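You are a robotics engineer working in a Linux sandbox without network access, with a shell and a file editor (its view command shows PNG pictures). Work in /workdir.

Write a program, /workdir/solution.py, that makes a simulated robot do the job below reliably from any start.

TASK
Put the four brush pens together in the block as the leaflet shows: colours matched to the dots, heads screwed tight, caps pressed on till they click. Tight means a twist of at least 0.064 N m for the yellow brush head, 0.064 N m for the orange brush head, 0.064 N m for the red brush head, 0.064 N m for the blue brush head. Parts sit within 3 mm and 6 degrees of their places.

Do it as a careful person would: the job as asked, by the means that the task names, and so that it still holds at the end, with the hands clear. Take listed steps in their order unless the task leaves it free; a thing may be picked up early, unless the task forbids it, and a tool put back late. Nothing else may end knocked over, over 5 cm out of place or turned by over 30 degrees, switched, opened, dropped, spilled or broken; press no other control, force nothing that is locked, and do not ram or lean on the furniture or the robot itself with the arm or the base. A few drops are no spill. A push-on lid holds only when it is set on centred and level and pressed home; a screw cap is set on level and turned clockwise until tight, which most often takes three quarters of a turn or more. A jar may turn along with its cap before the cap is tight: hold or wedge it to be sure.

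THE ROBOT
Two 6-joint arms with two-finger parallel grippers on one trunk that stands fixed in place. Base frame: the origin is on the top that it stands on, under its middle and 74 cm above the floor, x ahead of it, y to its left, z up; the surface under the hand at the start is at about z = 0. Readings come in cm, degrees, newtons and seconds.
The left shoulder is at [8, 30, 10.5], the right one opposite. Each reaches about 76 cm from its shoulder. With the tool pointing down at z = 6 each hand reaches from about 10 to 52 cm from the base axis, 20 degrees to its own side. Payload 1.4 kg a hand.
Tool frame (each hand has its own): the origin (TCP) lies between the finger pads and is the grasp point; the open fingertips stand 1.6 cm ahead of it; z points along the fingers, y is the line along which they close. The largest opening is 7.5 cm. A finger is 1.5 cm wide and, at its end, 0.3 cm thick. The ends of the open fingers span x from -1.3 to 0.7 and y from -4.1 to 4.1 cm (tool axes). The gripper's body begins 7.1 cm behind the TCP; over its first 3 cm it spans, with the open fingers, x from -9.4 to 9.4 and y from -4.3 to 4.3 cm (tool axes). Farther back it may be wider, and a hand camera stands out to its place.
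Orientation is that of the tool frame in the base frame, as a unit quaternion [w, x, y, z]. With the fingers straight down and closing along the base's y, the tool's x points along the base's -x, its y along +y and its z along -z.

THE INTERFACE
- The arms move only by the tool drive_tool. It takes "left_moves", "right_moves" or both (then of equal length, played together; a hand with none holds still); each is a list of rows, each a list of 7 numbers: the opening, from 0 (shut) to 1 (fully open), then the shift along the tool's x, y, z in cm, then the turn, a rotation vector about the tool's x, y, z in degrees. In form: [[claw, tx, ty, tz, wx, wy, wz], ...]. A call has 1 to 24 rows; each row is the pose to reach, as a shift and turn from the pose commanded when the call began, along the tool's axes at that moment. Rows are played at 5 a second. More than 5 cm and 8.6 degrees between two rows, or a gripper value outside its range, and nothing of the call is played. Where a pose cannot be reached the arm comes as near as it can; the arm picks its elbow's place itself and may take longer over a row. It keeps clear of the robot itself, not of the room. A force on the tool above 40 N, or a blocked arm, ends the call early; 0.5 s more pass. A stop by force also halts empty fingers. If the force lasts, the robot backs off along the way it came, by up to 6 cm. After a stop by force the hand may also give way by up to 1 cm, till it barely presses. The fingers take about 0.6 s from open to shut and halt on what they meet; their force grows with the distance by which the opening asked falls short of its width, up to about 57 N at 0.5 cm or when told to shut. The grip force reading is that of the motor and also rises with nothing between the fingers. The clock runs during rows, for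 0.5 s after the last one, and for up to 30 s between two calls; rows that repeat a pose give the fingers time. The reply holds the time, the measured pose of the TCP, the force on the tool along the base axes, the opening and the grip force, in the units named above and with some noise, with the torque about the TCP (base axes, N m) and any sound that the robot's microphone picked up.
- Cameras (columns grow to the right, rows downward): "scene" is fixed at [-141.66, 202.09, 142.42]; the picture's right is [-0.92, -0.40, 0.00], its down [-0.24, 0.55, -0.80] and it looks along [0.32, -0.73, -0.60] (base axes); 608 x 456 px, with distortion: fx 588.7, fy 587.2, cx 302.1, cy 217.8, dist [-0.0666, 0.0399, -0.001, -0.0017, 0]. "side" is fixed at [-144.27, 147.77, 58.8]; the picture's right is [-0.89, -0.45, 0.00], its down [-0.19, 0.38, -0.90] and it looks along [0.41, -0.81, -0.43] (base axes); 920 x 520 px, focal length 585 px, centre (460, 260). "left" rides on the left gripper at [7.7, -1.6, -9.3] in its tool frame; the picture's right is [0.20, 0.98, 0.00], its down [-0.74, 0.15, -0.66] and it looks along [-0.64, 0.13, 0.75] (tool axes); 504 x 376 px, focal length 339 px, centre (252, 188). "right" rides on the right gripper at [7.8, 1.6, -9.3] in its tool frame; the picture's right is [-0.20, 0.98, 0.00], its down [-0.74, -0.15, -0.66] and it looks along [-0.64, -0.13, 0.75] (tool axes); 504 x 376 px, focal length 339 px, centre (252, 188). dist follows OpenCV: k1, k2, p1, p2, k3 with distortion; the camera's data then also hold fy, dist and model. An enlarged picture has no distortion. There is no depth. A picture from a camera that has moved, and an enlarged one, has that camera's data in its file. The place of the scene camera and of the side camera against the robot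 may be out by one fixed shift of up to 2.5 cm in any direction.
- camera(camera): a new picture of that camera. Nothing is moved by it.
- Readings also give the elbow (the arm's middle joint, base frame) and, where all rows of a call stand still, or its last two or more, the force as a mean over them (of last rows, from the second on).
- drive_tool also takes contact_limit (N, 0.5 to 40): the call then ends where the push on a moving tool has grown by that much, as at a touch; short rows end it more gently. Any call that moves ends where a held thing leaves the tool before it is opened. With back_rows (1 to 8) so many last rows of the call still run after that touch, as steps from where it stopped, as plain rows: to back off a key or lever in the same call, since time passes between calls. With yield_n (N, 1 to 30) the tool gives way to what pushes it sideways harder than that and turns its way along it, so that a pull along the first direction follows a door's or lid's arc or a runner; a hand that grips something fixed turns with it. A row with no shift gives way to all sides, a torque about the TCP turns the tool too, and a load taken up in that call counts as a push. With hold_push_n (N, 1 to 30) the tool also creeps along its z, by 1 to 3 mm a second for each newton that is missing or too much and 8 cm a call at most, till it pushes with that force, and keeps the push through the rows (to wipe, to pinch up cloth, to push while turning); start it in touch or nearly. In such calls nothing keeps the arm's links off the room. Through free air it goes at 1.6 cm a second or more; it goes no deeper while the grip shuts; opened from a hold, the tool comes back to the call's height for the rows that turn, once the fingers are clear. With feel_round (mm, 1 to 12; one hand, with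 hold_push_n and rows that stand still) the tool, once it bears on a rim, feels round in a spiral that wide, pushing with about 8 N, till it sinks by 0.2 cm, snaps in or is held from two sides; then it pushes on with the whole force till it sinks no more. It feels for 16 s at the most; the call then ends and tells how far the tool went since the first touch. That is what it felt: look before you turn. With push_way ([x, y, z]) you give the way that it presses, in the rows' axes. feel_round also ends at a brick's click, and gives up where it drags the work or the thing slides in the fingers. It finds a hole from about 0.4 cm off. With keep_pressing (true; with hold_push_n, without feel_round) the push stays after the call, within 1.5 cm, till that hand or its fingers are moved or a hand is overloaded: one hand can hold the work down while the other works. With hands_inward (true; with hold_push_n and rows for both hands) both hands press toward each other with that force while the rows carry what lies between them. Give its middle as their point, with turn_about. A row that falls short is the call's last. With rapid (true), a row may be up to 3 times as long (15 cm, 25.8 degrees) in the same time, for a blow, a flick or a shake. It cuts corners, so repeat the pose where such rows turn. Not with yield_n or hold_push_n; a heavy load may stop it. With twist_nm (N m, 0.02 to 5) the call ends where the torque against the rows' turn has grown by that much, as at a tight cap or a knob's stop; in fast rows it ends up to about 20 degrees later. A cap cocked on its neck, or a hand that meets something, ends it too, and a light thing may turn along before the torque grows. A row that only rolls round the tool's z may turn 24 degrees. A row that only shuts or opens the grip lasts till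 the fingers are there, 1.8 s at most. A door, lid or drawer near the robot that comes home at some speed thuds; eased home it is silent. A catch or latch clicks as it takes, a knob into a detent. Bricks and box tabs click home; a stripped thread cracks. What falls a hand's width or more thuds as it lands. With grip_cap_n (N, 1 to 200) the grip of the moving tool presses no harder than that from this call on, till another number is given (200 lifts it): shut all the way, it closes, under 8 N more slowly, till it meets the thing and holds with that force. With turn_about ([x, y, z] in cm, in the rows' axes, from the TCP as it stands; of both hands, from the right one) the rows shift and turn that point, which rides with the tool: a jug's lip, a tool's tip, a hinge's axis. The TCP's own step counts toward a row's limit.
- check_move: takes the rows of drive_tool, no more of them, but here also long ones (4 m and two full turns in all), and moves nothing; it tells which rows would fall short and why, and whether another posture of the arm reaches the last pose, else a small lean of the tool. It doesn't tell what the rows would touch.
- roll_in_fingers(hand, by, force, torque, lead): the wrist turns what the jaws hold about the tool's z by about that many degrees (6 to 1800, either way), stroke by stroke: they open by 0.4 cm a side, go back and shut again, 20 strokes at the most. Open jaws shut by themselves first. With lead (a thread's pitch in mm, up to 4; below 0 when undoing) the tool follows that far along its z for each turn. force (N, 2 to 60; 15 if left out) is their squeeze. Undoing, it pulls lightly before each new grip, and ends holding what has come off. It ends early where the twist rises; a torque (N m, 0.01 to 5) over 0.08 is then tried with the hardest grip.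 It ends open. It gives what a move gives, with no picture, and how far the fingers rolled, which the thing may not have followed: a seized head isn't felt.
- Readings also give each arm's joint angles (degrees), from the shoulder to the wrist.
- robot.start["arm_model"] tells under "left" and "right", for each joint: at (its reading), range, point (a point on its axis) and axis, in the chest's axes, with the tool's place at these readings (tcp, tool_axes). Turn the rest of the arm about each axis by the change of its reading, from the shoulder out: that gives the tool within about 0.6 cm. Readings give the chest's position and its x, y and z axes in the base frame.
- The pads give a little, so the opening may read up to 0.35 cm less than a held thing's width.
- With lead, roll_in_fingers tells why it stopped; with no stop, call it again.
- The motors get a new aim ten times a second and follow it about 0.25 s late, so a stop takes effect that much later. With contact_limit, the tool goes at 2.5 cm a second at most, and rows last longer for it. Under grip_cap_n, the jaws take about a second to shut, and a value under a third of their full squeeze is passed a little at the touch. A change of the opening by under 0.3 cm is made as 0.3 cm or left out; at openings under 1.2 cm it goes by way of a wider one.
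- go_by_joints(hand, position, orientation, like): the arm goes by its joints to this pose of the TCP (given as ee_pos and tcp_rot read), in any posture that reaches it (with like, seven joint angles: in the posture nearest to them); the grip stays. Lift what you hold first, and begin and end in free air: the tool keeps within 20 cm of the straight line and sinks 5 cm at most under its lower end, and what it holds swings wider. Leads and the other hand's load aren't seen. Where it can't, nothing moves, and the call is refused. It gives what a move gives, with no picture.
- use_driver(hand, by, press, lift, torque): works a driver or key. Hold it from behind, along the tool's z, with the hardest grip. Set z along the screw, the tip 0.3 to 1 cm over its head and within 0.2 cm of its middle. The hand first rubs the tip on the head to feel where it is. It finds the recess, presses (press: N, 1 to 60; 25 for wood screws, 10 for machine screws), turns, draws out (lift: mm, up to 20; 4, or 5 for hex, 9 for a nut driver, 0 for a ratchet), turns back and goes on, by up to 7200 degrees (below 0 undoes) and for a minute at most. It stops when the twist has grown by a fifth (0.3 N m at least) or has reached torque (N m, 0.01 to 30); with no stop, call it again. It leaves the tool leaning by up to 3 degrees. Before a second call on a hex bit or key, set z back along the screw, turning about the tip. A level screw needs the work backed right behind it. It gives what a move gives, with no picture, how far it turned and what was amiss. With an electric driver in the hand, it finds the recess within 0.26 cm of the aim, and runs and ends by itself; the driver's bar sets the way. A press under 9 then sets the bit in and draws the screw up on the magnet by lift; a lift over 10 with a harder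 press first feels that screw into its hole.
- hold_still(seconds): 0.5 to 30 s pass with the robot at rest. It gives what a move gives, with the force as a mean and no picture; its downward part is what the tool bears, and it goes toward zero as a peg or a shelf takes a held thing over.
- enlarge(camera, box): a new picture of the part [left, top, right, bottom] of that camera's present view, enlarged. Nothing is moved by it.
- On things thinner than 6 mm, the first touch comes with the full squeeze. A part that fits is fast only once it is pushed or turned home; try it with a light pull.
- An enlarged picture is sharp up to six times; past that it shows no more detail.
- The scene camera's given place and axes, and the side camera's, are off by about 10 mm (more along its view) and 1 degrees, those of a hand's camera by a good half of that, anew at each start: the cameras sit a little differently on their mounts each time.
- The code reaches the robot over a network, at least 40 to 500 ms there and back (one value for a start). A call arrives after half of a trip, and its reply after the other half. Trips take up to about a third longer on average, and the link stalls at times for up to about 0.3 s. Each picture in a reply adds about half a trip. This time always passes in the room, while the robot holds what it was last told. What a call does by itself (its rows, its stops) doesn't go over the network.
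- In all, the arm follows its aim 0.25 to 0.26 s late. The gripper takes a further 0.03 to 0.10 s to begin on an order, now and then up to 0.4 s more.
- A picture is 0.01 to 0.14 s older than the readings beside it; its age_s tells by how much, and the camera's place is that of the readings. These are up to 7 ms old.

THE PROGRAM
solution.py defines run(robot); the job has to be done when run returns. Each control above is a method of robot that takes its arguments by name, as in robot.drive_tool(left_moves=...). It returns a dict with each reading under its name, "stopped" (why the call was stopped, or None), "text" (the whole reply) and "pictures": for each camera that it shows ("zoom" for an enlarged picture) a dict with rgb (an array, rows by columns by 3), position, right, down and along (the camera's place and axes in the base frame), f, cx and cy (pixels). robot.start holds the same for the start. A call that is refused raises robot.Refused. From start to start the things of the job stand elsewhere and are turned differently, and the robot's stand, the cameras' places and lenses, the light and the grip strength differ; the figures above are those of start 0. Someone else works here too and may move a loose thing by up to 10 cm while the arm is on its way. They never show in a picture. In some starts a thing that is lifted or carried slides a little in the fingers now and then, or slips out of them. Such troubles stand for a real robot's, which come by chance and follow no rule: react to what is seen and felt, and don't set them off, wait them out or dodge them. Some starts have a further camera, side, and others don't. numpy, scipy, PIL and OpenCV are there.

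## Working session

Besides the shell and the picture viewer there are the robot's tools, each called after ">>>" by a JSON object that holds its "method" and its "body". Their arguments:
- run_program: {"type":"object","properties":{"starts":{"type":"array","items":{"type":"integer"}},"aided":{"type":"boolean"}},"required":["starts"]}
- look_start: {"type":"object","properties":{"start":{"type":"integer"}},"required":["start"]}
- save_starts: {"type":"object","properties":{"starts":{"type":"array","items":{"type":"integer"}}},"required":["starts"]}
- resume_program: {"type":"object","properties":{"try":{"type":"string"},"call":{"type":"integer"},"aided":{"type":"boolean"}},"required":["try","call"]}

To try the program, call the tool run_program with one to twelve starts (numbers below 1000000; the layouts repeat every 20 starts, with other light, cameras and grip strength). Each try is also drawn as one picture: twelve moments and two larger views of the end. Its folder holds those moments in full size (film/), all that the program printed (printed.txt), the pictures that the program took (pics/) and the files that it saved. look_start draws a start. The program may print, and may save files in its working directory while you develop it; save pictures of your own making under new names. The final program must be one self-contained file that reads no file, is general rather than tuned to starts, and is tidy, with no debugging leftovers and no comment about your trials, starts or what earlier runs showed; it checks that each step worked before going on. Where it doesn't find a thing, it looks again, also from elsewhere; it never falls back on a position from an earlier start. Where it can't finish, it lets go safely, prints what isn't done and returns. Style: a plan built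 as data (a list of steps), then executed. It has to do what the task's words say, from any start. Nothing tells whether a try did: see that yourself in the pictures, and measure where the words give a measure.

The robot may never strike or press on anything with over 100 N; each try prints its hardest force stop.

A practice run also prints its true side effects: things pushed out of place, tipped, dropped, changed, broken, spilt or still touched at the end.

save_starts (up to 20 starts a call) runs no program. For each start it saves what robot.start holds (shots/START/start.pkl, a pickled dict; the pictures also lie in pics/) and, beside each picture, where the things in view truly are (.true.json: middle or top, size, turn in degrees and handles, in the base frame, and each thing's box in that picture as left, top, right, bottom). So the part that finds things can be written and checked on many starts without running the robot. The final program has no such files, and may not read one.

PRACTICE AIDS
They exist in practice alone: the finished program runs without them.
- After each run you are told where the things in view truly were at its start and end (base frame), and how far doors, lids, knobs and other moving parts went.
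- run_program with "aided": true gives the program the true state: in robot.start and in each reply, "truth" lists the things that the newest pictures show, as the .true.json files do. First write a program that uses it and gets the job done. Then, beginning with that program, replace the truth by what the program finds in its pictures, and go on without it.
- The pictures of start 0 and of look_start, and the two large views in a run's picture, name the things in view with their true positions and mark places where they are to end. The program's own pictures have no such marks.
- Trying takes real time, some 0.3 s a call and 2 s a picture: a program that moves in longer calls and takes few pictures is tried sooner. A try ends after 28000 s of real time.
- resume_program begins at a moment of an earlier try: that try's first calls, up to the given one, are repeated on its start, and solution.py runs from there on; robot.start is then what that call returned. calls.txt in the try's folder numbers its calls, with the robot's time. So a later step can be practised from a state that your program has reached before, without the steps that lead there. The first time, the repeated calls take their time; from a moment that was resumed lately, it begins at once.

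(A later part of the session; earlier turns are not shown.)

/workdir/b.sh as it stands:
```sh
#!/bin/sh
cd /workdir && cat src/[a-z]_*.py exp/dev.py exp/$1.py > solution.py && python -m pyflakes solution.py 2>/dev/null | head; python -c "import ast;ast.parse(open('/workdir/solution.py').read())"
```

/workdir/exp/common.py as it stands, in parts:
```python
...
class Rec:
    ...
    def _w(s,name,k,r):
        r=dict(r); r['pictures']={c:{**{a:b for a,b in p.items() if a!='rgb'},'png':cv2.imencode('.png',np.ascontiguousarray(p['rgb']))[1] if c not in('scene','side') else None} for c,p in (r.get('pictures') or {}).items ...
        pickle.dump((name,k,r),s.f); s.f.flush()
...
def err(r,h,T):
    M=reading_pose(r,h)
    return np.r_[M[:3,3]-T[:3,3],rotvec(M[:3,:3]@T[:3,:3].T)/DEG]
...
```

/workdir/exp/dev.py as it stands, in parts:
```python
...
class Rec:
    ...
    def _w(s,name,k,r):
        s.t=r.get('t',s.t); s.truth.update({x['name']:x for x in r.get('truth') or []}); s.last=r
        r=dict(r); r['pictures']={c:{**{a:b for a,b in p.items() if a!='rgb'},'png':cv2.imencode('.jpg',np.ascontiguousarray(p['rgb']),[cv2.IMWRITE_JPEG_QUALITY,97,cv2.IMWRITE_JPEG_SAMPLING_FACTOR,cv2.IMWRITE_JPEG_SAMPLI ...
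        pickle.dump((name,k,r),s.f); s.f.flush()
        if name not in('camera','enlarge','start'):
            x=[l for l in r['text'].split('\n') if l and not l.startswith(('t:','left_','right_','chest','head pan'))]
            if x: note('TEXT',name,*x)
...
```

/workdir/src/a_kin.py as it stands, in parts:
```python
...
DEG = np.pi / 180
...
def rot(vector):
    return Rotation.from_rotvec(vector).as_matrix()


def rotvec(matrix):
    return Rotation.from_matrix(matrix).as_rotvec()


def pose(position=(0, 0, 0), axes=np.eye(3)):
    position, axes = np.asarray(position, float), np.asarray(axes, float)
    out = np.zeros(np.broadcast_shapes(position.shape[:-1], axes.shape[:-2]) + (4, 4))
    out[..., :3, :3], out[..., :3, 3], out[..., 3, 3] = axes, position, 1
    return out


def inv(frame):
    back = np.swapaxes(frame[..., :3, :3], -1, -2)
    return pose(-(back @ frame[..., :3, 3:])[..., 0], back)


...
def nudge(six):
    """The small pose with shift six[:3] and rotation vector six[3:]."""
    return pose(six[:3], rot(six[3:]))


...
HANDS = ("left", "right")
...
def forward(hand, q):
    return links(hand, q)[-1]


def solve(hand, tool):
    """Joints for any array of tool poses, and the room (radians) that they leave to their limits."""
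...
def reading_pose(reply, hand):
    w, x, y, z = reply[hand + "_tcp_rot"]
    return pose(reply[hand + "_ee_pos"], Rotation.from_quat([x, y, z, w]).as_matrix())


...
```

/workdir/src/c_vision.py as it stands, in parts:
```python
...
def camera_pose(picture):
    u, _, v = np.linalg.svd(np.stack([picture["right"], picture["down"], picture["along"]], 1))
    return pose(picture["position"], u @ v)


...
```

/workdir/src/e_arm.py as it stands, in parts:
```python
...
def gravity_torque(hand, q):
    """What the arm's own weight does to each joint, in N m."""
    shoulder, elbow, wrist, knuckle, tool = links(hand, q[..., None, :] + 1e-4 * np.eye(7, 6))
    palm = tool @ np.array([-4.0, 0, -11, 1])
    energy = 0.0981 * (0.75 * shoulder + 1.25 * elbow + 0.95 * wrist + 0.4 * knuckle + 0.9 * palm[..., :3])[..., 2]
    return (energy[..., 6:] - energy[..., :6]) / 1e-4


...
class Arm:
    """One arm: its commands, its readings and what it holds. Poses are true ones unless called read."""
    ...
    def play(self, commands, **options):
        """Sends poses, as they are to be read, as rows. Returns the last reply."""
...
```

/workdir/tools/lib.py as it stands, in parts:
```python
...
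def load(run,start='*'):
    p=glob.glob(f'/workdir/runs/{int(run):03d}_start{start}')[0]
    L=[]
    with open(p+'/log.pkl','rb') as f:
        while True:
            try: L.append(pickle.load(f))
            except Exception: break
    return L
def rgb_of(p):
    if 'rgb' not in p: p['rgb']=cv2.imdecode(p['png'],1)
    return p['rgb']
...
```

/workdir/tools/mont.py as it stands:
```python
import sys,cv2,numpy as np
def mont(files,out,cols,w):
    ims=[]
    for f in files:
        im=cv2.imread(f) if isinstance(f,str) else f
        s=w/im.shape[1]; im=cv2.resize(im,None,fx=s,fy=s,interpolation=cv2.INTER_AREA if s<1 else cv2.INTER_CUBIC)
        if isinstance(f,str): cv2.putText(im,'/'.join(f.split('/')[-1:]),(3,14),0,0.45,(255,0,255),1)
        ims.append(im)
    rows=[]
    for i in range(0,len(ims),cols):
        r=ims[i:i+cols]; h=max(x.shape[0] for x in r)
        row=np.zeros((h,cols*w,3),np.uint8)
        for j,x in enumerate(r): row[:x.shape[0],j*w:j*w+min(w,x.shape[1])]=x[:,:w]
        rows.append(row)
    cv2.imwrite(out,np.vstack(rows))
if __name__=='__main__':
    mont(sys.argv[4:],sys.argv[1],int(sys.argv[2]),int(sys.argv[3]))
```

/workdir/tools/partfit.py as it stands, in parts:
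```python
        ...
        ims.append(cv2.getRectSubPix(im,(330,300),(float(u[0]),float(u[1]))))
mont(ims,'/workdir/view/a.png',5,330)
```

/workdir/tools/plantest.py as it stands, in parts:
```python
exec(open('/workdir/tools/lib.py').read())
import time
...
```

```bash
cd /workdir && sed -i "s/'chest','head pan'/'chest','head pan','left joints allow','right joints allow'/" exp/dev.py; cat > n.sh <<'E'
#!/bin/sh
# n.sh run start from to
grep -v 'joints allow\|found ' /workdir/runs/$(printf %03d $1)_start$2/notes.txt | awk -v a=${3:-0} -v b=${4:-99999} '{if($1~/^#/)n=substr($1,2)+0; if(n>=a&&n<=b)print}' | sed 's/ t[0-9]* c[0-9]*//; s/  */ /g; s/\[ /[/g' | cut -c1-200
E
chmod +x n.sh; ./n.sh 9 1 60 125; ./n.sh 9 6 44 72;  ./n.sh 9 14 44 64
```

```text
#60 lower 2.95 [0.04 -0.06 -0.17] [1.9 -0.4 1.4]
#61 lower 2.65 [0.07 -0.04 -0.13] [0.4 0.4 1.5]
#62 lower 2.35 [0.04 -0.03 -0.21] [1.6 0.2 3.5]
#63 lower 1.89 [0. -0.07 -0.13] [1. 1.8 4.3]
#64 lower 1.43 [0. -0.05 -0.05] [1.2 1.8 5.3]
#65 lower 0.97 [0.02 -0.04 0.03] [1.6 2.3 4.3]
#66 lower 0.51 [0.02 -0.03 0.07] [0.4 1.2 3.2]
#67 lower 0.05 [0. -0.06 0.19] [0.6 4.2 4.5]
#67 reached blue barrel 0.24
#72 placed blue barrel err[-0.64 1.63 -0.05] tilt0 0.93 191 [0.11 0.15 0.82]
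#72 STATE
#72 plan orange barrel [('left', 0.96)]
#76 grip orange barrel 1.74 [-0.71 0.08 0.31] [0.16 0.07 0.14 -0.01 0. -0.01]
#82 gauge orange barrel 0.92 167 [-0.03 0.05 0.18 -1.67 1.25 -1.69]
#82 line up orange barrel err[-0.64 1.66 -0.12] tilt1 [0.11 -0.05 0.23 0.01 -1.69 -2.42]
#86 lower 2.95 [-0.07 -0.01 0.06] [0.7 -2.1 0.6]
#87 lower 2.65 [-0.01 0.01 0.04] [0.9 -0.5 1. ]
#88 lower 2.35 [0.03 0.06 0.15] [1.2 -0.5 1.2]
#89 lower 1.89 [0.01 0.04 0.24] [-1.3 0.1 5.5]
#89 reached orange barrel 2.13
#94 placed orange barrel err[-0.71 1.61 -0.14] tilt0 0.90 153 [0.06 0.06 0.89]
#94 STATE
#94 plan blue cartridge [('right', 0.8)]
#101 grip blue cartridge 1.10 [-0.33 -0.2 -0.14] [-0.32 0.02 -0.02 0. -0.01 -0. ]
#109 pen blue barrel 0.80 61 [-0.09 -0.01 -0.01]
#109 gauge blue cartridge 0.79 181 [-0.01 -0.02 0. 0.28 -0.04 -0.29]
#109 line up blue cartridge err[-0.64 1.51 0.03] tilt0 [0.01 -0.01 -0.1 0.82 2.04 -0.4 ]
#112 lower 8.15 [-0.05 -0.08 -0.12] [0.9 -0.9 2.5]
#113 lower 7.85 [0.05 0.07 0.12] [-0.9 -0.4 4.8]
#113 reached blue cartridge 7.97
#116 pen blue barrel 0.60 46 [0.01 -0.06 -0. ]
#116 gauge blue cartridge 0.77 175 [0.01 0. -0. 0.03 0.13 -0.03]
#116 line up blue cartridge err[-0.66 1.47 -0.09] tilt2 [0.09 -0.14 0.12 0.27 0.82 -0.24]
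#122 lower 8.15 [-0.05 -0.07 0.16] [-1.1 0. 0. ]
#123 lower 7.85 [-0.09 -0.1 0.18] [-0.3 0. 0. ]
#124 lower 7.55 [0.05 0.05 0.4 ] [-1.9 0.3 3.1]
#125 lower 6.19 [1.38 0.17 1.37] [-1.1 -1.5 8.8]
#125 reached blue cartridge 7.62
#44 STATE
#44 plan blue barrel [('left', 0.96)]
#51 grip blue barrel 1.74 [-1.24 -0.16 0.05] [-0.27 -0.09 0.1 0.01 -0. 0.01]
#57 gauge blue barrel 0.82 185 [-0. 0.04 0.05 -2. -0.04 -0.49]
#57 line up blue barrel err[-0.63 1.38 0.05] tilt1 [0.17 -0.18 0.05 -1.29 -0.09 -2.02]
#60 lower 2.95 [-0.01 0.01 -0.04] [1. 0.8 -0.1]
#61 lower 2.65 [-0.06 -0.24 0.22] [0.9 2.5 6.1]
#61 reached blue barrel 2.87
#64 gauge blue barrel 0.81 186 [-0.02 0.03 -0.07 -0.51 1.15 -1.67]
#64 line up blue barrel err[-0.61 1.32 0.08] tilt2 [0.09 0.4 -0.07 1.27 -0.77 -1.14]
#70 lower 2.95 [0.09 0.06 0.19] [1.2 -0.7 0.5]
#71 lower 2.65 [-0.04 -0.05 0.15] [2.7 1.9 5.2]
#71 reached blue barrel 2.80
#44 STATE
#44 plan blue barrel [('left', 0.96)]
#50 grip blue barrel 1.74 [-0.3 -0.25 0.34] [0.07 0.11 0.01 -0.01 0. -0. ]
#56 gauge blue barrel 0.73 146 [-0.04 0.04 -0.13 -3.02 0.02 -1.28]
#56 line up blue barrel err[-0.56 -1.29 0.02] tilt0 [-0.01 -0.37 -0.32 -0.52 0.05 -3.89]
#62 lower 2.95 [-0.16 -0.09 0.05] [-0.2 3.4 6.4]
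#63 lower 2.65 [-0.14 -0.21 0.26] [-1.8 4.7 8.3]
#63 reached blue barrel 2.91
```

```bash
cd /workdir && python - <<'E'
import re
s=open('exp/dev.py').read()
s=re.sub(r"cv2.imencode\('.jpg',np.ascontiguousarray\(p\['rgb'\]\),\[.*?\]\)","cv2.imencode('.png',np.ascontiguousarray(p['rgb']))",s)
open('exp/dev.py','w').write(s)
E
cat > tools/pics.py <<'E'
exec(open('/workdir/tools/lib.py').read())
ims=[]
for a in sys.argv[1:]:
    r,s,ns=a.split(':'); L=load(r,s)
    for n in map(int,ns.split(',')):
        im=np.ascontiguousarray(rgb_of(list(L[n][2]['pictures'].values())[0])[:,:,::-1]); cv2.putText(im,f'{s}#{n}',(3,14),0,.5,(255,0,255)); ims.append(im)
c=2 if len(ims)<5 else 3
mont(ims,'/workdir/view/a.png',c,1512//c)
E
python tools/pics.py 9:14:55,56 9:1:108,109
```

```text
(no output)
```

View /workdir/view/a.png

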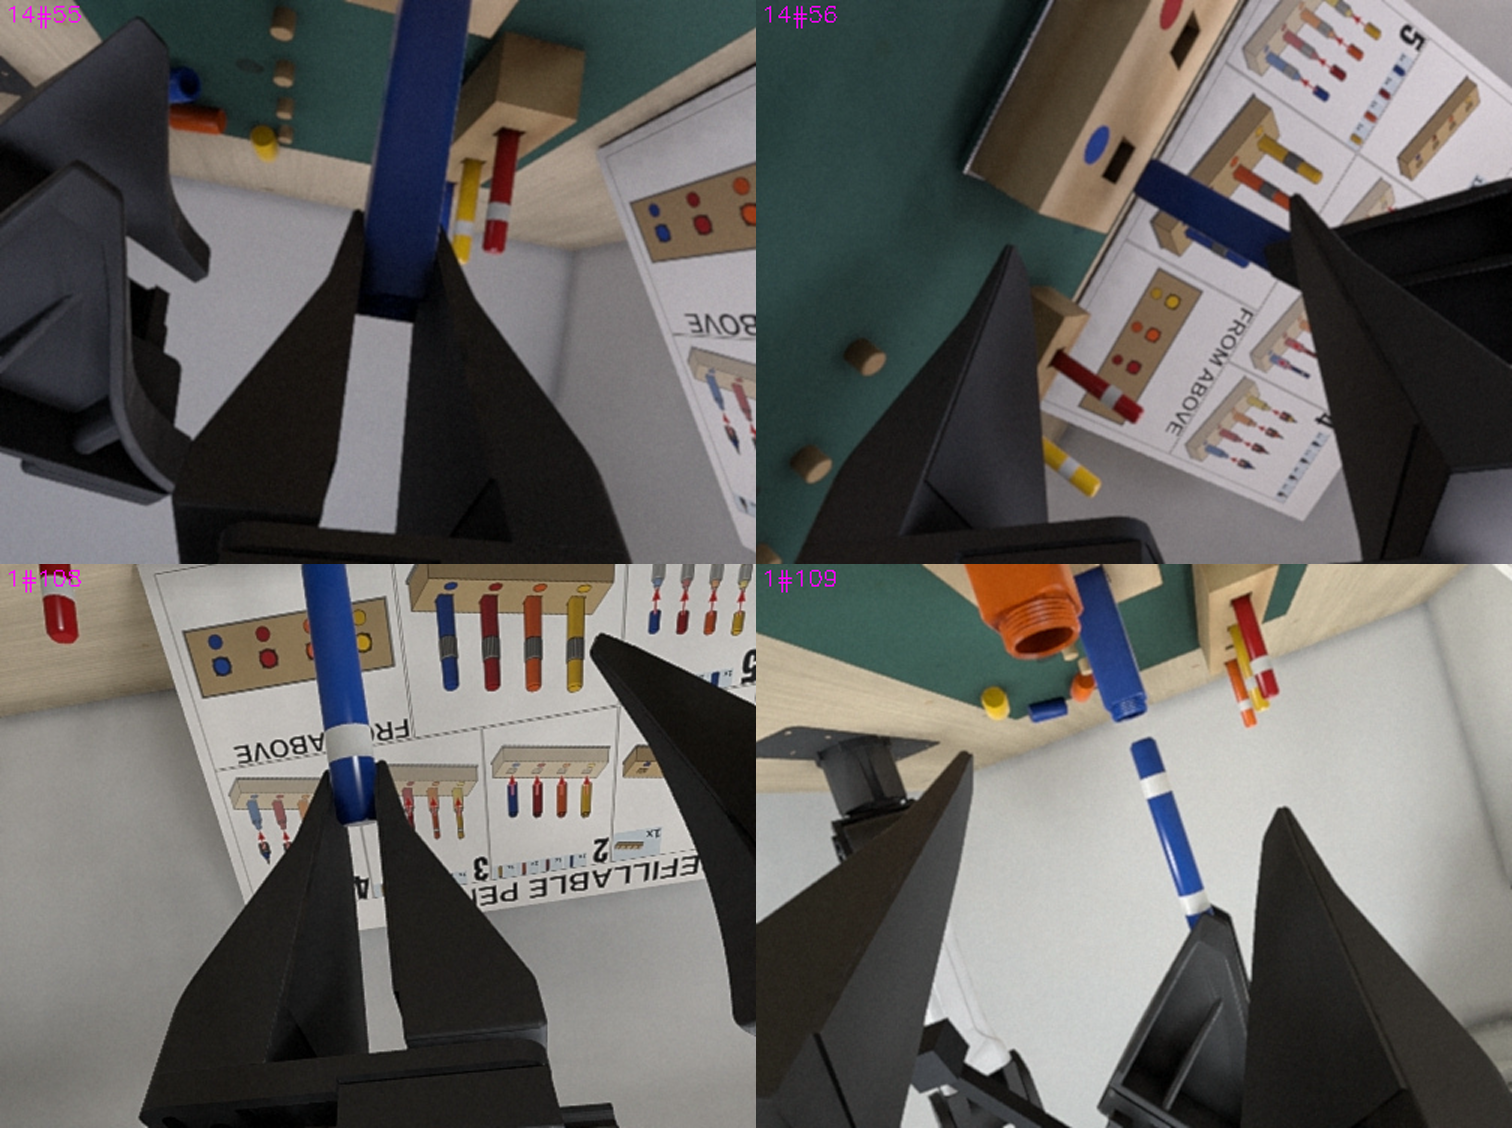

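```bash
cd /workdir && cat >> tools/lib.py <<'E'
def moves(L,h):
    cmd=reading_pose(L[0][2],h); out=[]
    for i,(n,k,r) in enumerate(L):
        if n=='go_by_joints' and k['hand']==h: w,x,y,z=k['orientation']; cmd=pose(k['position'],Rotation.from_quat([x,y,z,w]).as_matrix())
        if n=='drive_tool' and h+'_moves' in k:
            P=np.array([cmd]+[cmd@nudge(np.array(x[1:])*np.repeat([1,DEG],3)) for x in k[h+'_moves']]); cmd=P[-1]
            out.append((i,solve(h,P)[0],solve(h,reading_pose(r,h))[0],r,k))
            if r['stopped']: cmd=reading_pose(r,h)
    return out
E
cat > /tmp/a.py <<'E'
exec(open('/workdir/tools/lib.py').read())
M=moves(load(9,1),'right')
for i,Q,q,r,k in M:
    if 96<i<140: print(i,len(Q)-1,'d',(Q[-1]-Q[0])/DEG,'e',(q-Q[-1])/DEG,err(r,'right',forward('right',Q[-1])))
E
python /tmp/a.py | sed 's/  */ /g'
```

```text
97 9 d [ 0.1 1.57 5.91 -7.18 0.02 0. ] e [-0.04 -0.17 -0.02 0.56 0.2 -0.35] [-0.18 0.06 -0.02 0.39 0.35 -0.15]
98 2 d [-0. 0. -0. 0. 0. 0.] e [-0.04 -0.16 -0. 0.54 0.2 -0.35] [-0.18 0.06 -0.03 0.39 0.35 -0.15]
99 2 d [ 0.09 0.09 -0.32 0.23 -0.07 -0.07] e [-0.11 -0.1 0.32 0.3 0.4 -0.23] [-0.25 0.07 -0.22 0.46 0.5 -0. ]
100 2 d [-0.01 0.03 -0.48 0.45 0.01 0.01] e [-0.05 -0.14 0.39 -0.24 0.2 -0.33] [-0.09 0.05 -0.12 0.37 -0.01 -0.15]
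101 3 d [0. 0. 0. 0. 0. 0.] e [-0.09 -0.19 0.2 -0.16 0.37 -0.24] [-0.03 0.07 0.01 0.43 -0.16 -0. ]
102 8 d [ 0.01 -1.68 -8.48 10.7 -0.02 -0.03] e [ 0.03 0.04 0.56 -0.99 0.21 -0.26] [ 0.14 0.1 -0.17 0.32 -0.4 -0.01]
103 2 d [ 0. -0.13 -3.31 3.44 -0. -0.01] e [ 0.05 0.09 0.52 -1.14 0.18 -0.26] [ 0.23 0.1 -0.13 0.31 -0.55 -0.01]
105 13 d [ 44.7 7.69 -18.76 18.32 -25.79 -31.61] e [-0.28 -0.01 -0.22 -0.28 1.01 0.52] [0.07 0.17 0.12 0.57 0.17 0.7 ]
110 6 d [-1.97 1.13 -0.44 0.61 3.43 -0.41] e [ 0.2 -0.06 0.09 -0.56 -0.49 0.32] [ 0.13 0.08 0.12 -0.15 -0.67 0.14]
111 2 d [-0.14 -0.12 0.14 -0.07 0.08 0.12] e [ 0.2 0.01 -0.02 -0.49 -0.53 0.19] [ 0.15 0.09 0.13 -0.11 -0.67 0.04]
112 3 d [ 0.12 -0.32 1.32 -2.02 -0.1 -0.03] e [ 0.01 -0.09 0.15 0.46 -0.24 0.23] [-0.14 -0.22 -0.11 -0.65 0.25 0.03]
113 2 d [ 0.27 -0.11 0.69 -0.66 -0.1 -0.05] e [ 0.02 0.01 -0.25 0.56 -0.23 0.23] [-0.07 -0.15 0.06 -0.51 0.1 0.05]
114 6 d [-0.21 0.82 -4. 4.27 0.22 0.69] e [-0.01 -0.16 0.51 -0.94 -0.4 -0.28] [ 0.19 0.03 -0.01 0.35 -0.65 -0.45]
117 6 d [-1.01 0.33 1.35 -2.06 0.97 -0.75] e [-0.02 -0.13 0.41 0.1 -0.17 0.34] [-0.1 -0.2 -0.18 -0.58 0.18 0.12]
118 2 d [ 0.01 0.09 -0.81 0.73 -0. -0.01] e [-0.03 -0.15 0.63 -0.34 -0.05 0.35] [-0.05 -0.11 -0.24 -0.37 0.07 0.2 ]
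119 2 d [-0.09 -0.27 0.15 0.09 0.05 0.08] e [ 0. 0.08 0.47 -0.38 -0.07 0.32] [ 0.02 -0.03 -0.26 -0.37 0.07 0.2 ]
120 2 d [-0.03 -0.23 0.17 0.04 0.02 0.03] e [ 0.1 0.02 0.38 -0.38 -0.15 0.17] [ 0.01 0.03 -0.17 -0.22 -0.07 0.13]
121 2 d [-0.1 -0.18 0.4 -0.26 0.06 0.09] e [ 0.04 0.11 0.25 -0.33 -0.09 0.21] [ 0.05 0.02 -0.16 -0.22 -0.03 0.13]
122 2 d [ 0.16 -0.35 0.94 -0.78 -0.13 -0.04] e [ 0.06 0.37 -0.21 0.27 -0.07 0.17] [ 0.01 0.02 -0.14 -0.44 0.28 0.15]
123 2 d [ 0.28 -0.12 0.71 -0.67 -0.12 -0.04] e [-0.17 0.31 -0.14 0.36 0.2 0.23] [-0. -0.09 -0.19 -0.38 0.5 0.12]
124 2 d [ 0.07 0.03 0.65 -0.67 -0.12 -0.04] e [-0.11 0.16 -0.3 0.25 0.22 0.27] [ 0.02 -0.01 0.03 -0.12 0.18 0.22]
125 7 d [ 0.14 -0.47 3.55 -3.03 -0.48 -0.13] e [-0.06 -0.35 -0.42 -1.96 -1.35 0.37] [ 0.82 0.14 0.96 0.75 -2.76 -0.62]
126 9 d [-0.75 1.41 -8.34 7.94 0.9 1.34] e [ 0.05 -0.19 0.23 -0.88 -0.51 -0.66] [ 0.23 0.11 0.17 0.68 -0.88 -0.73]
129 6 d [ 3.12 -5.68 9.42 -11.15 -6.65 0.89] e [ 0.01 0.09 0.12 0.95 0.81 -0.36] [-0.36 -0. -0.4 -0.09 1.27 0.32]
132 6 d [ 1.42 -1.63 3.72 -2.75 -2.07 -1.76] e [-0.16 0.38 -0.56 1.32 0.85 0.3 ] [-0.21 -0.05 -0.22 -0.6 1.23 0.59]
133 2 d [ 0.02 0.78 -0.21 -0.56 -0.01 -0.01] e [-0.16 0.1 -0.43 1.73 0.8 0.36] [-0.36 -0.23 -0.23 -0.86 1.39 0.6 ]
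134 2 d [ 0.06 0.61 -0.54 -0.03 -0.04 -0.05] e [-0.08 -0.13 0.06 1.42 0.57 0.38] [-0.41 -0.3 -0.32 -0.96 1.24 0.55]
135 2 d [ 0.08 0.21 -0.41 0.24 -0.06 -0.07] e [-0.12 -0.33 0.4 1.09 0.63 0.46] [-0.42 -0.33 -0.36 -0.86 1.13 0.59]
136 2 d [ 0.03 -0.07 0.86 -0.77 -0.02 -0.03] e [ 0.2 -0.21 0.13 1.09 0.25 0.34] [-0.42 -0.17 -0.22 -0.86 0.83 0.58]
137 2 d [-0.04 -0.22 0.88 -0.68 0.02 0.03] e [ 0.16 -0.1 0.03 1.05 0.28 0.39] [-0.36 -0.15 -0.22 -0.86 0.83 0.58]
138 2 d [ 0.02 -0.19 0.84 -0.65 -0.01 -0.02] e [ 0.04 -0.17 -0.01 0.67 0.07 0.37] [-0.2 -0.17 -0.05 -0.61 0.37 0.31]
139 6 d [-0.49 0.64 -4.45 4.87 0.56 0.86] e [ 0.22 -0.38 0.72 -0.97 -0.41 -0.32] [ 0.02 0.08 0. 0.48 -0.65 -0.26]
```

```bash
cd /workdir && cat > /tmp/a.py <<'E'
exec(open('/workdir/tools/lib.py').read())
L=load(9,1); h='left'; X=inv(reading_pose(L[0][2],h))@camera_pose(L[0][2]['pictures'][h]); q0=None
for i in range(107,135):
    n,k,r=L[i]
    T=reading_pose(r,h) if n!='camera' else camera_pose(r['pictures'][h])@inv(X) if h in r['pictures'] else None
    if T is None: continue
    q=solve(h,T)[0]; q0=q if q0 is None else q0; print(i,n[:3],r.get('t'),(q-q0)/DEG,T[:3,3])
E
python /tmp/a.py | sed 's/  */ /g'; sed -n '108,113p' runs/009_start1/calls.txt | cut -c1-300
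```

```text
107 dri 182.8 [0. 0. 0. 0. 0. 0.] [37.4 1.42 14.6 ]
109 cam None [-0.02 -0.11 0.2 -0.21 0.08 -0.01] [37.4 1.43 14.58]
110 dri 185.2 [0. 0. 0. 0. 0. 0.] [37.4 1.42 14.6 ]
111 dri 186.1 [0. 0. 0. 0. 0. 0.] [37.4 1.42 14.6 ]
112 dri 187.3 [0. 0. 0. 0. 0. 0.] [37.4 1.42 14.6 ]
113 dri 188.3 [0. 0. 0. 0. 0. 0.] [37.4 1.42 14.6 ]
114 dri 190.1 [0. 0. 0. 0. 0. 0.] [37.4 1.42 14.6 ]
116 cam None [-0.02 -0.11 0.2 -0.21 0.08 -0.02] [37.4 1.43 14.58]
117 dri 192.4 [0. 0. 0. 0. 0. 0.] [37.4 1.42 14.6 ]
118 dri 193.4 [0. 0. 0. 0. 0. 0.] [37.4 1.42 14.6 ]
119 dri 194.3 [0. 0. 0. 0. 0. 0.] [37.4 1.42 14.6 ]
120 dri 195.3 [0. 0. 0. 0. 0. 0.] [37.4 1.42 14.6 ]
121 dri 196.3 [0. 0. 0. 0. 0. 0.] [37.4 1.42 14.6 ]
122 dri 197.3 [0. 0. 0. 0. 0. 0.] [37.4 1.42 14.6 ]
123 dri 198.2 [0. 0. 0. 0. 0. 0.] [37.4 1.42 14.6 ]
124 dri 199.2 [0. 0. 0. 0. 0. 0.] [37.4 1.42 14.6 ]
125 dri 201.3 [0. 0. 0. 0. 0. 0.] [37.4 1.42 14.6 ]
126 dri 203.7 [0. 0. 0. 0. 0. 0.] [37.4 1.42 14.6 ]
128 cam None [-0.02 -0.11 0.2 -0.22 0.08 -0.02] [37.4 1.43 14.58]
129 dri 206.0 [0. 0. 0. 0. 0. 0.] [37.4 1.42 14.6 ]
131 cam None [-0.02 -0.12 0.21 -0.22 0.08 -0.02] [37.4 1.43 14.58]
132 dri 208.3 [0. 0. 0. 0. 0. 0.] [37.4 1.42 14.6 ]
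133 dri 209.3 [0. 0. 0. 0. 0. 0.] [37.4 1.42 14.6 ]
134 dri 210.2 [0. 0. 0. 0. 0. 0.] [37.4 1.42 14.6 ]
108 182.9 s camera
109 183.1 s camera
110 185.2 s drive_tool
111 186.1 s drive_tool
112 187.3 s drive_tool
113 188.3 s drive_tool
```

```bash
cd /workdir && cat > /tmp/a.py <<'E'
exec(open('/workdir/tools/lib.py').read())
for run,st,hi in ((8,0,55),(8,13,55),(9,1,59),(9,6,59),(9,14,61)):
 for h in HANDS:
  M=[m for m in moves(load(run,st),h) if m[0]<hi]
  def res(p,show=False):
    out=[];q=M[0][2]
    for i,Q,qr,r,k in M[1:]:
        G=gravity_torque(h,Q); d=p[:6]*DEG+p[6]*DEG*abs(G); c=Q+G*np.r_[0,p[7:11],0]*DEG
        for a,b in zip(c,d): q=np.clip(q,a-b,a+b)
        e=err(r,h,forward(h,q)); out.append(e)
    return np.array(out) if show else np.r_[(np.array(out)/[.03,.03,.03,.1,.1,.1]).ravel(),p[6:]*5]
  p=optimize.least_squares(res,np.r_[.1,.15,.2,.6,.4,.5,0,0,0,0,0],loss='soft_l1',f_scale=2,diff_step=None).x
  print(run,st,h,len(M),p,np.median(abs(res(p,True)),0)*1.48)
E
python /tmp/a.py | sed 's/  */ /g'
```

```text
8 0 left 46 [ 0.02 0.15 0.15 0.61 0.43 0.59 0.01 -0.01 0.02 -0.11 0.16] [0.04 0.05 0.04 0.16 0.13 0.11]
8 0 right 46 [ 0.03 0.16 0.15 0.54 0.5 0.6 -0. 0.01 -0. 0.03 0.75] [0.04 0.04 0.05 0.11 0.15 0.11]
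8 13 left 46 [ 0.08 0.12 0.09 0.53 0.47 0.38 0. 0.01 -0.01 0.18 0.93] [0.12 0.06 0.05 0.15 0.15 0.16]
8 13 right 46 [ 0.02 0.12 0.06 0.49 0.47 0.52 0.01 -0.01 0.01 0.03 0.29] [0.05 0.05 0.04 0.12 0.16 0.18]
9 1 left 23 [ 0.05 0.09 0.03 0.41 0.41 0.45 0.01 0.01 -0.01 0.12 0.88] [0.06 0.08 0.07 0.21 0.17 0.15]
9 1 right 13 [ 0.05 -0.29 -0.53 0.29 0.5 0.54 0.07 0.02 0.04 0.2 0.35] [0.05 0.05 0.08 0.16 0.13 0.18]
9 6 left 23 [ 0.07 -0.14 -0.31 0.44 0.39 0.48 0.07 0.02 0.01 -0.06 0.12] [0.08 0.08 0.06 0.12 0.27 0.18]
9 6 right 13 [ 0.06 -0.15 -0.34 0.26 0.48 0.47 0.03 0. 0.03 0.07 0.39] [0.07 0.07 0.09 0.1 0.11 0.16]
9 14 left 25 [ 0.11 0.08 0.07 0.68 0.52 0.6 0.01 0. -0.01 0.13 0.26] [0.07 0.06 0.06 0.16 0.17 0.31]
9 14 right 13 [ 0.13 0.01 -0.02 0.46 0.66 0.59 0.02 -0. -0.01 0.22 0.18] [0.07 0.06 0.07 0.14 0.17 0.06]
```

```bash
cd /workdir && cat > /tmp/a.py <<'E'
exec(open('/workdir/tools/lib.py').read())
ims=[]
for st,n,c,w in ((1,109,(180,35),90),(1,109,(252,115),90),(14,56,(265,118),80),(1,54,(252,120),120),(1,82,(252,120),120),(6,57,(252,120),120)):
    im=rgb_of(list(load(9,st)[n][2]['pictures'].values())[0])[:,:,::-1]; ims.append((255*(cv2.getRectSubPix(np.ascontiguousarray(im),(w,w),c)/255.)**.75).astype(np.uint8))
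mont(ims,'view/a.png',3,420)
E
python /tmp/a.py
```

```text
(no output)
```

View /workdir/view/a.png

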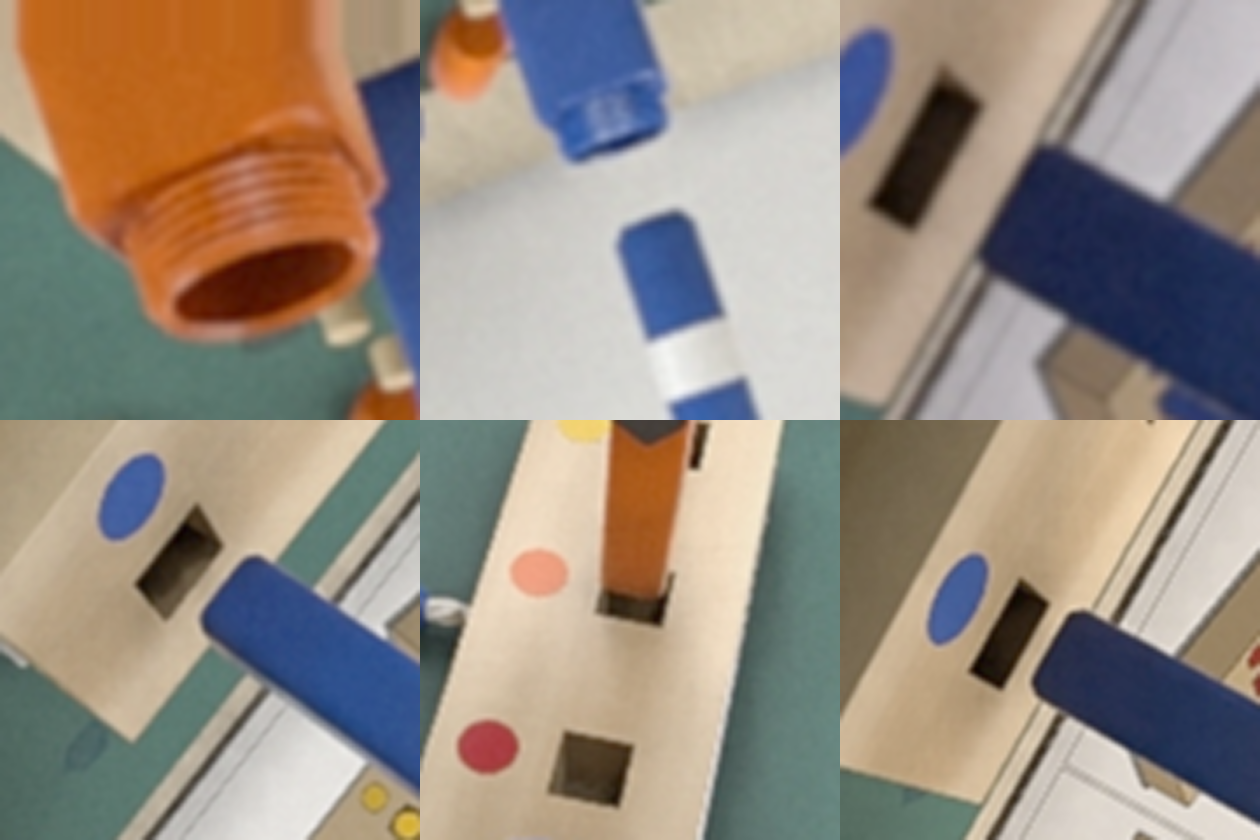

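```bash
cd /workdir && ./n.sh 9 1 126 165; grep -n camera runs/009_start1/calls.txt | tail -8 | cut -d' ' -f1 | tr '\n' ' '; python tools/pics.py 9:1:128,131,141,$(grep camera runs/009_start1/calls.txt | tail -1 | cut -d' ' -f1)
```

```text
#128 pen blue barrel 0.35 27 [-0.22 0.05 -0. ]
#128 gauge blue cartridge 0.75 171 [-0.03 -0.01 0.07 0.01 7.74 -0.01]
#128 line up blue cartridge err[-0.63 1.55 -0.07] tilt10 [1.09 0.24 -0.29 -0.23 -7.4 0.16]
#131 pen blue barrel 0.59 44 [-0.08 -0.02 -0. ]
#131 gauge blue cartridge 0.81 183 [-0.03 -0.01 0.05 0.02 0.05 -0.03]
#131 line up blue cartridge err[-0.63 1.51 -0.04] tilt4 [0.19 0.3 -0.04 0.13 -2.21 -0.85]
#136 lower 8.15 [0.06 0.15 0.1 ] [1.4 2.6 1.7]
#137 lower 7.85 [0.09 0.1 0.1 ] [1.5 2.9 2.3]
#138 lower 7.55 [0.28 0.06 0.28] [-0.1 2.7 5.2]
#138 reached blue cartridge 7.83
#141 pen blue barrel 0.63 48 [0.09 -0.05 -0. ]
#141 gauge blue cartridge 0.79 182 [0.03 0.01 -0.05 -0.03 0.07 0.04]
#141 line up blue cartridge err[-0.63 1.54 -0.02] tilt2 [-0.02 -0.21 -0.15 0.35 1.35 0.46]
#146 lower 8.15 [-0.16 -0.14 -0.02] [-0.1 -0.5 0. ]
#147 lower 7.85 [-0.26 -0.11 0.06] [-0.1 -0.9 0.7]
#148 lower 7.55 [0.01 0.12 0.23] [-1.7 -2.4 3. ]
#149 lower 6.19 [1.31 0.25 1.34] [-1.8 -2.9 7. ]
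#149 reached blue cartridge 7.58
#152 pen blue barrel 0.40 30 [-0.23 0.06 0. ]
#152 gauge blue cartridge 0.74 169 [-0.02 0.01 0.03 0.03 6.28 -0.04]
#152 line up blue cartridge err[-0.63 1.55 -0.04] tilt8 [0.87 0.14 -0.06 -0.14 -5.84 0.14]
#155 pen blue barrel 0.63 47 [-0.15 0.01 -0. ]
#155 gauge blue cartridge 0.78 176 [0. -0. -0.01 0. 0.06 -0. ]
#155 line up blue cartridge err[-0.67 1.49 -0.01] tilt3 [0.12 0.25 0.23 -0.31 -3.05 -0.23]
#161 lower 8.15 [0.07 0.04 0.23] [0.3 -0.3 0.2]
#162 lower 7.85 [0.02 0.03 0.06] [1.2 1. -0.4]
#163 lower 7.55 [0.13 0.08 0.23] [0.4 0.3 1.2]
#164 lower 6.19 [1.22 0.33 1.39] [-2.2 -2.4 5.1]
#164 reached blue cartridge 7.57
#165 Traceback (most recent call last):
 File "solution.py", line 1766, in run
 bring(cell,cell.bench.parts[k,c]); save_state(cell)
 ~~~~~^^^^^^^^^^^^^^^^^^^^^^^^^^^^
 File "solution.py", line 1706, in bring
 return set_on(cell, cell.arms[transfer.hand], transfer)
 File "solution.py", line 1682, in set_on
 raise Trouble(f"the {part.name} does not go in")
<run_path>.Trouble: the blue cartridge does not go in

130:130 131:131 140:140 141:141 151:151 152:152 154:154 155:155 
```

View /workdir/view/a.png

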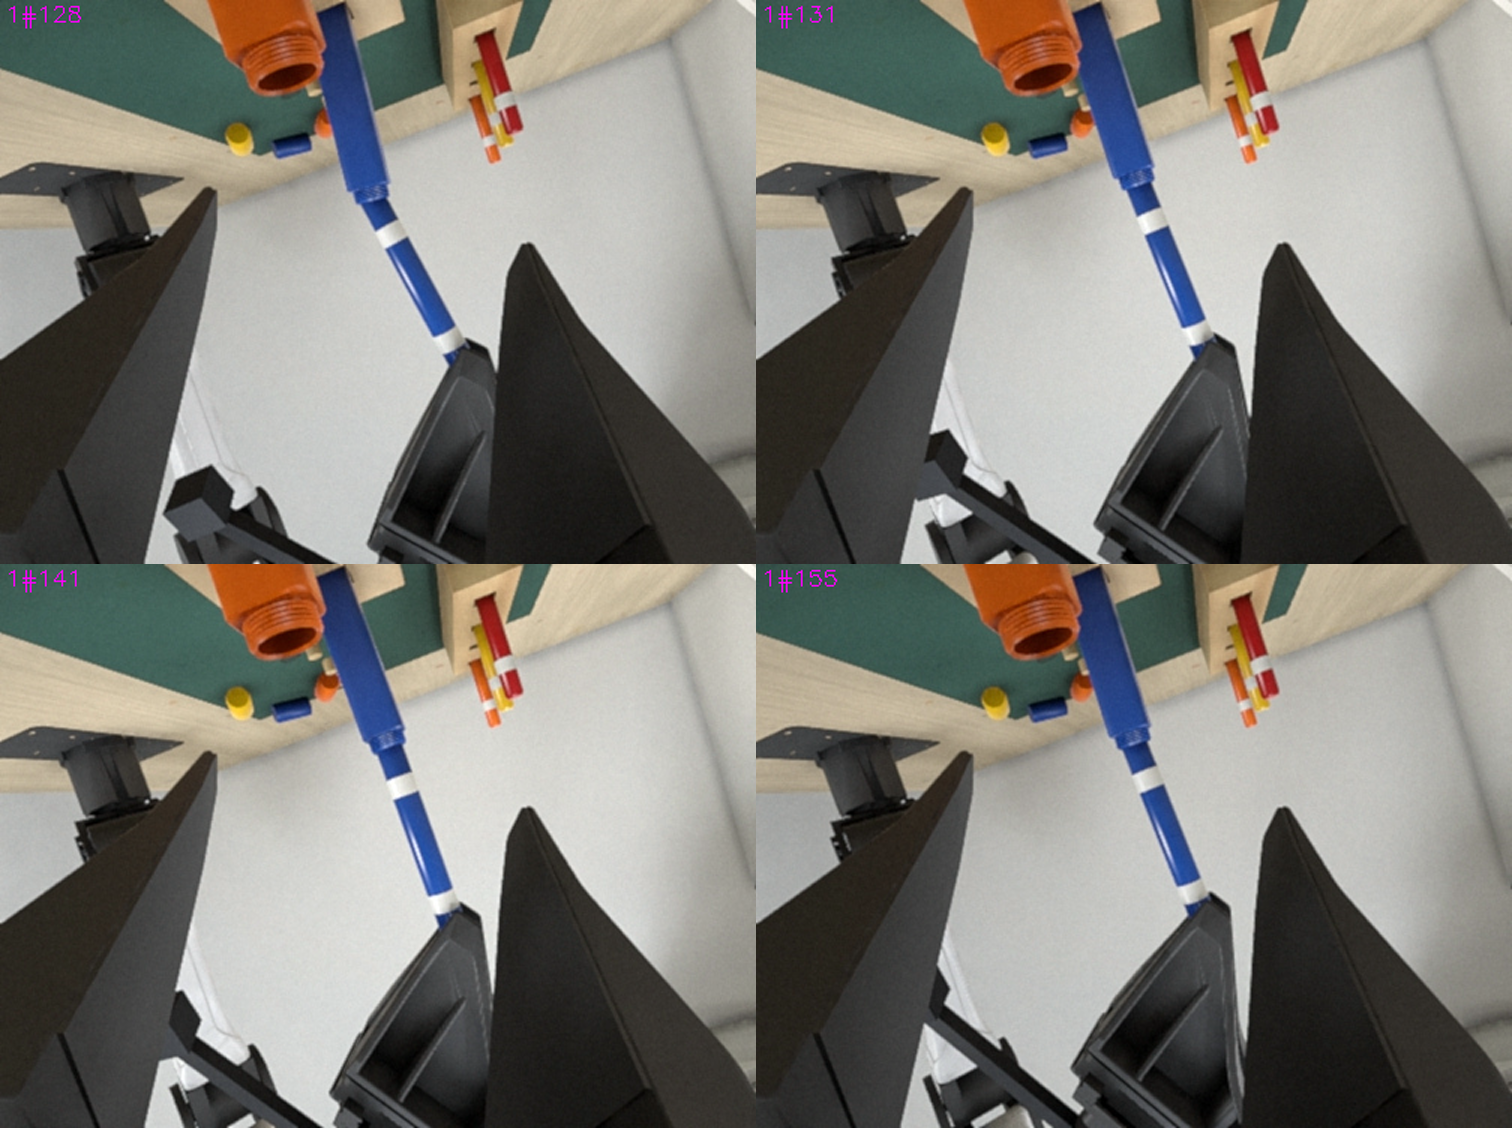

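```bash
cd /workdir && cat > exp/e6.py <<'E'
def run(robot):
    robot=Rec(robot)
    robot.enlarge(camera='left',box=[200,60,300,160])
    robot.drive_tool(right_moves=[[.21,0,0,0,0,0,0]]*5)
    robot.enlarge(camera='left',box=[200,60,300,160])
    robot.camera(camera='left')
    robot.enlarge(camera='right',box=[320,100,420,200])
E
./b.sh e6
```

```text
(no output)
```

>>> {"method": "resume_program", "body": {"try": "009_start1", "call": 113}}

```text
start 1: the program ran to its end; ended at 191 s after 5 calls; force stops 0; side effects: pens blue ink is still touched; picture: runs/010_start1/film.png
truly, at the start (base frame, cm): yellow pen barrel middle [46.1, 29.6, 5.6], turned -94.0 degrees; yellow ink cartridge middle [42.5, -25.9, 5.9], turned -94.0 degrees; orange pen barrel middle [45.4, 19.2, 5.6], turned -94.0 degrees; orange ink cartridge middle [41.8, -36.3, 5.9], turned -94.0 degrees; red pen barrel middle [46.4, 34.8, 5.6], turned -94.0 degrees; red ink cartridge middle [42.8, -20.7, 5.9], turned -94.0 degrees; blue pen barrel middle [45.7, 24.4, 5.6], turned -94.0 degrees; blue ink cartridge middle [42.1, -31.1, 5.9], turned -94.0 degrees; yellow brush head middle [39.8, 30.4, 1.9], turned 151.0 degrees; yellow brush cap middle [21.9, -28.7, 1.9], turned 156.0 degrees; orange brush head middle [25.9, 19.9, 1.9], turned 24.0 degrees; orange brush cap middle [28.4, -34.2, 1.9], turned 153.0 degrees; red brush head middle [38.8, 36.5, 1.9], turned 157.0 degrees; red brush cap middle [22.2, -0.9, 1.9], turned -9.0 degrees; blue brush head middle [29.7, 3.0, 1.9], turned 93.0 degrees; blue brush cap middle [23.4, -37.1, 1.9], turned -123.0 degrees
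truly, at the end (base frame, cm): yellow pen barrel middle [46.1, 29.6, 5.6], turned -94.0 degrees; yellow ink cartridge middle [42.5, -25.9, 5.9], turned -94.0 degrees; orange pen barrel middle [36.9, 2.5, 6.4], turned -94.0 degrees; orange ink cartridge middle [41.8, -36.3, 5.9], turned -94.0 degrees; red pen barrel middle [46.4, 34.8, 5.6], turned -94.0 degrees; red ink cartridge middle [42.8, -20.7, 5.9], turned -94.0 degrees; blue pen barrel middle [36.1, -8.6, 6.4], turned 176.0 degrees; blue ink cartridge middle [36.1, -8.8, 15.0], turned -88.0 degrees; yellow brush head middle [39.8, 30.4, 1.9], turned 151.0 degrees; yellow brush cap middle [21.9, -28.7, 1.9], turned 156.0 degrees; orange brush head middle [25.9, 19.9, 1.9], turned 24.0 degrees; orange brush cap middle [28.4, -34.2, 1.9], turned 153.0 degrees; red brush head middle [38.8, 36.5, 1.9], turned 157.0 degrees; red brush cap middle [22.2, -0.9, 1.9], turned -9.0 degrees; blue brush head middle [29.7, 3.0, 1.9], turned 93.0 degrees; blue brush cap middle [23.4, -37.1, 1.9], turned -123.0 degrees
```

```bash
cd /workdir; python tools/pics.py 10:1:1,3,4,5; head -3 runs/010_start1/calls.txt;  tail -3 runs/010_start1/calls.txt
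```

```text
1 1.8 s drive_tool
2 4.2 s drive_tool
3 6.0 s drive_tool
116 190.9 s enlarge
117 190.9 s camera
118 191.1 s enlarge
```

View /workdir/view/a.png

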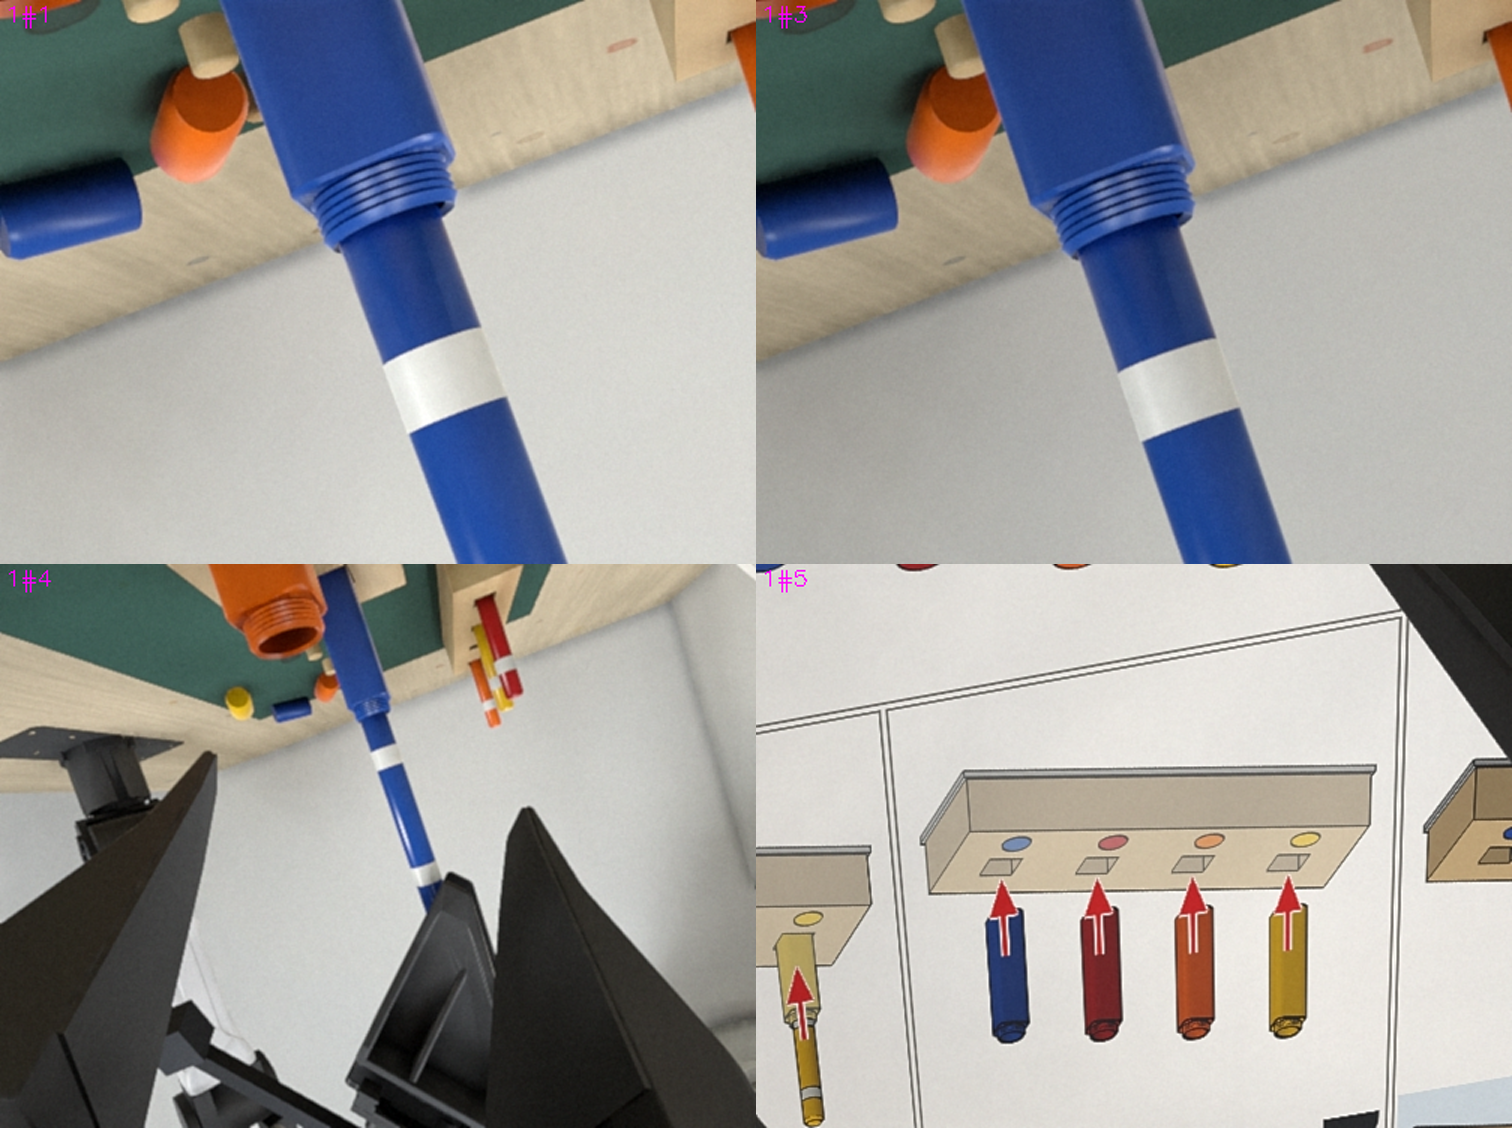

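```bash
cd /workdir && cat > exp/e6.py <<'E'
def run(robot):
    robot=Rec(robot); a=Arm(robot,'right'); T=a.read.copy(); a.opening=0; C=T.copy()
    for i in range(24):
        e=T[:3,3]-a.read[:3,3]; C=pose(C[:3,3]+[.8*e[0],.8*e[1],-.2],rot(.7*rotvec(T[:3,:3]@a.read[:3,:3].T))@C[:3,:3])
        a.play([C]*3,grip_cap_n=40.); print(i,a.read[:3,3]-T[:3,3],a.force,a.width)
        if a.force[2]>24: break
    robot.enlarge(camera='left',box=[200,60,300,160])
    robot.camera(camera='left')
E
./b.sh e6
```

```text
(no output)
```

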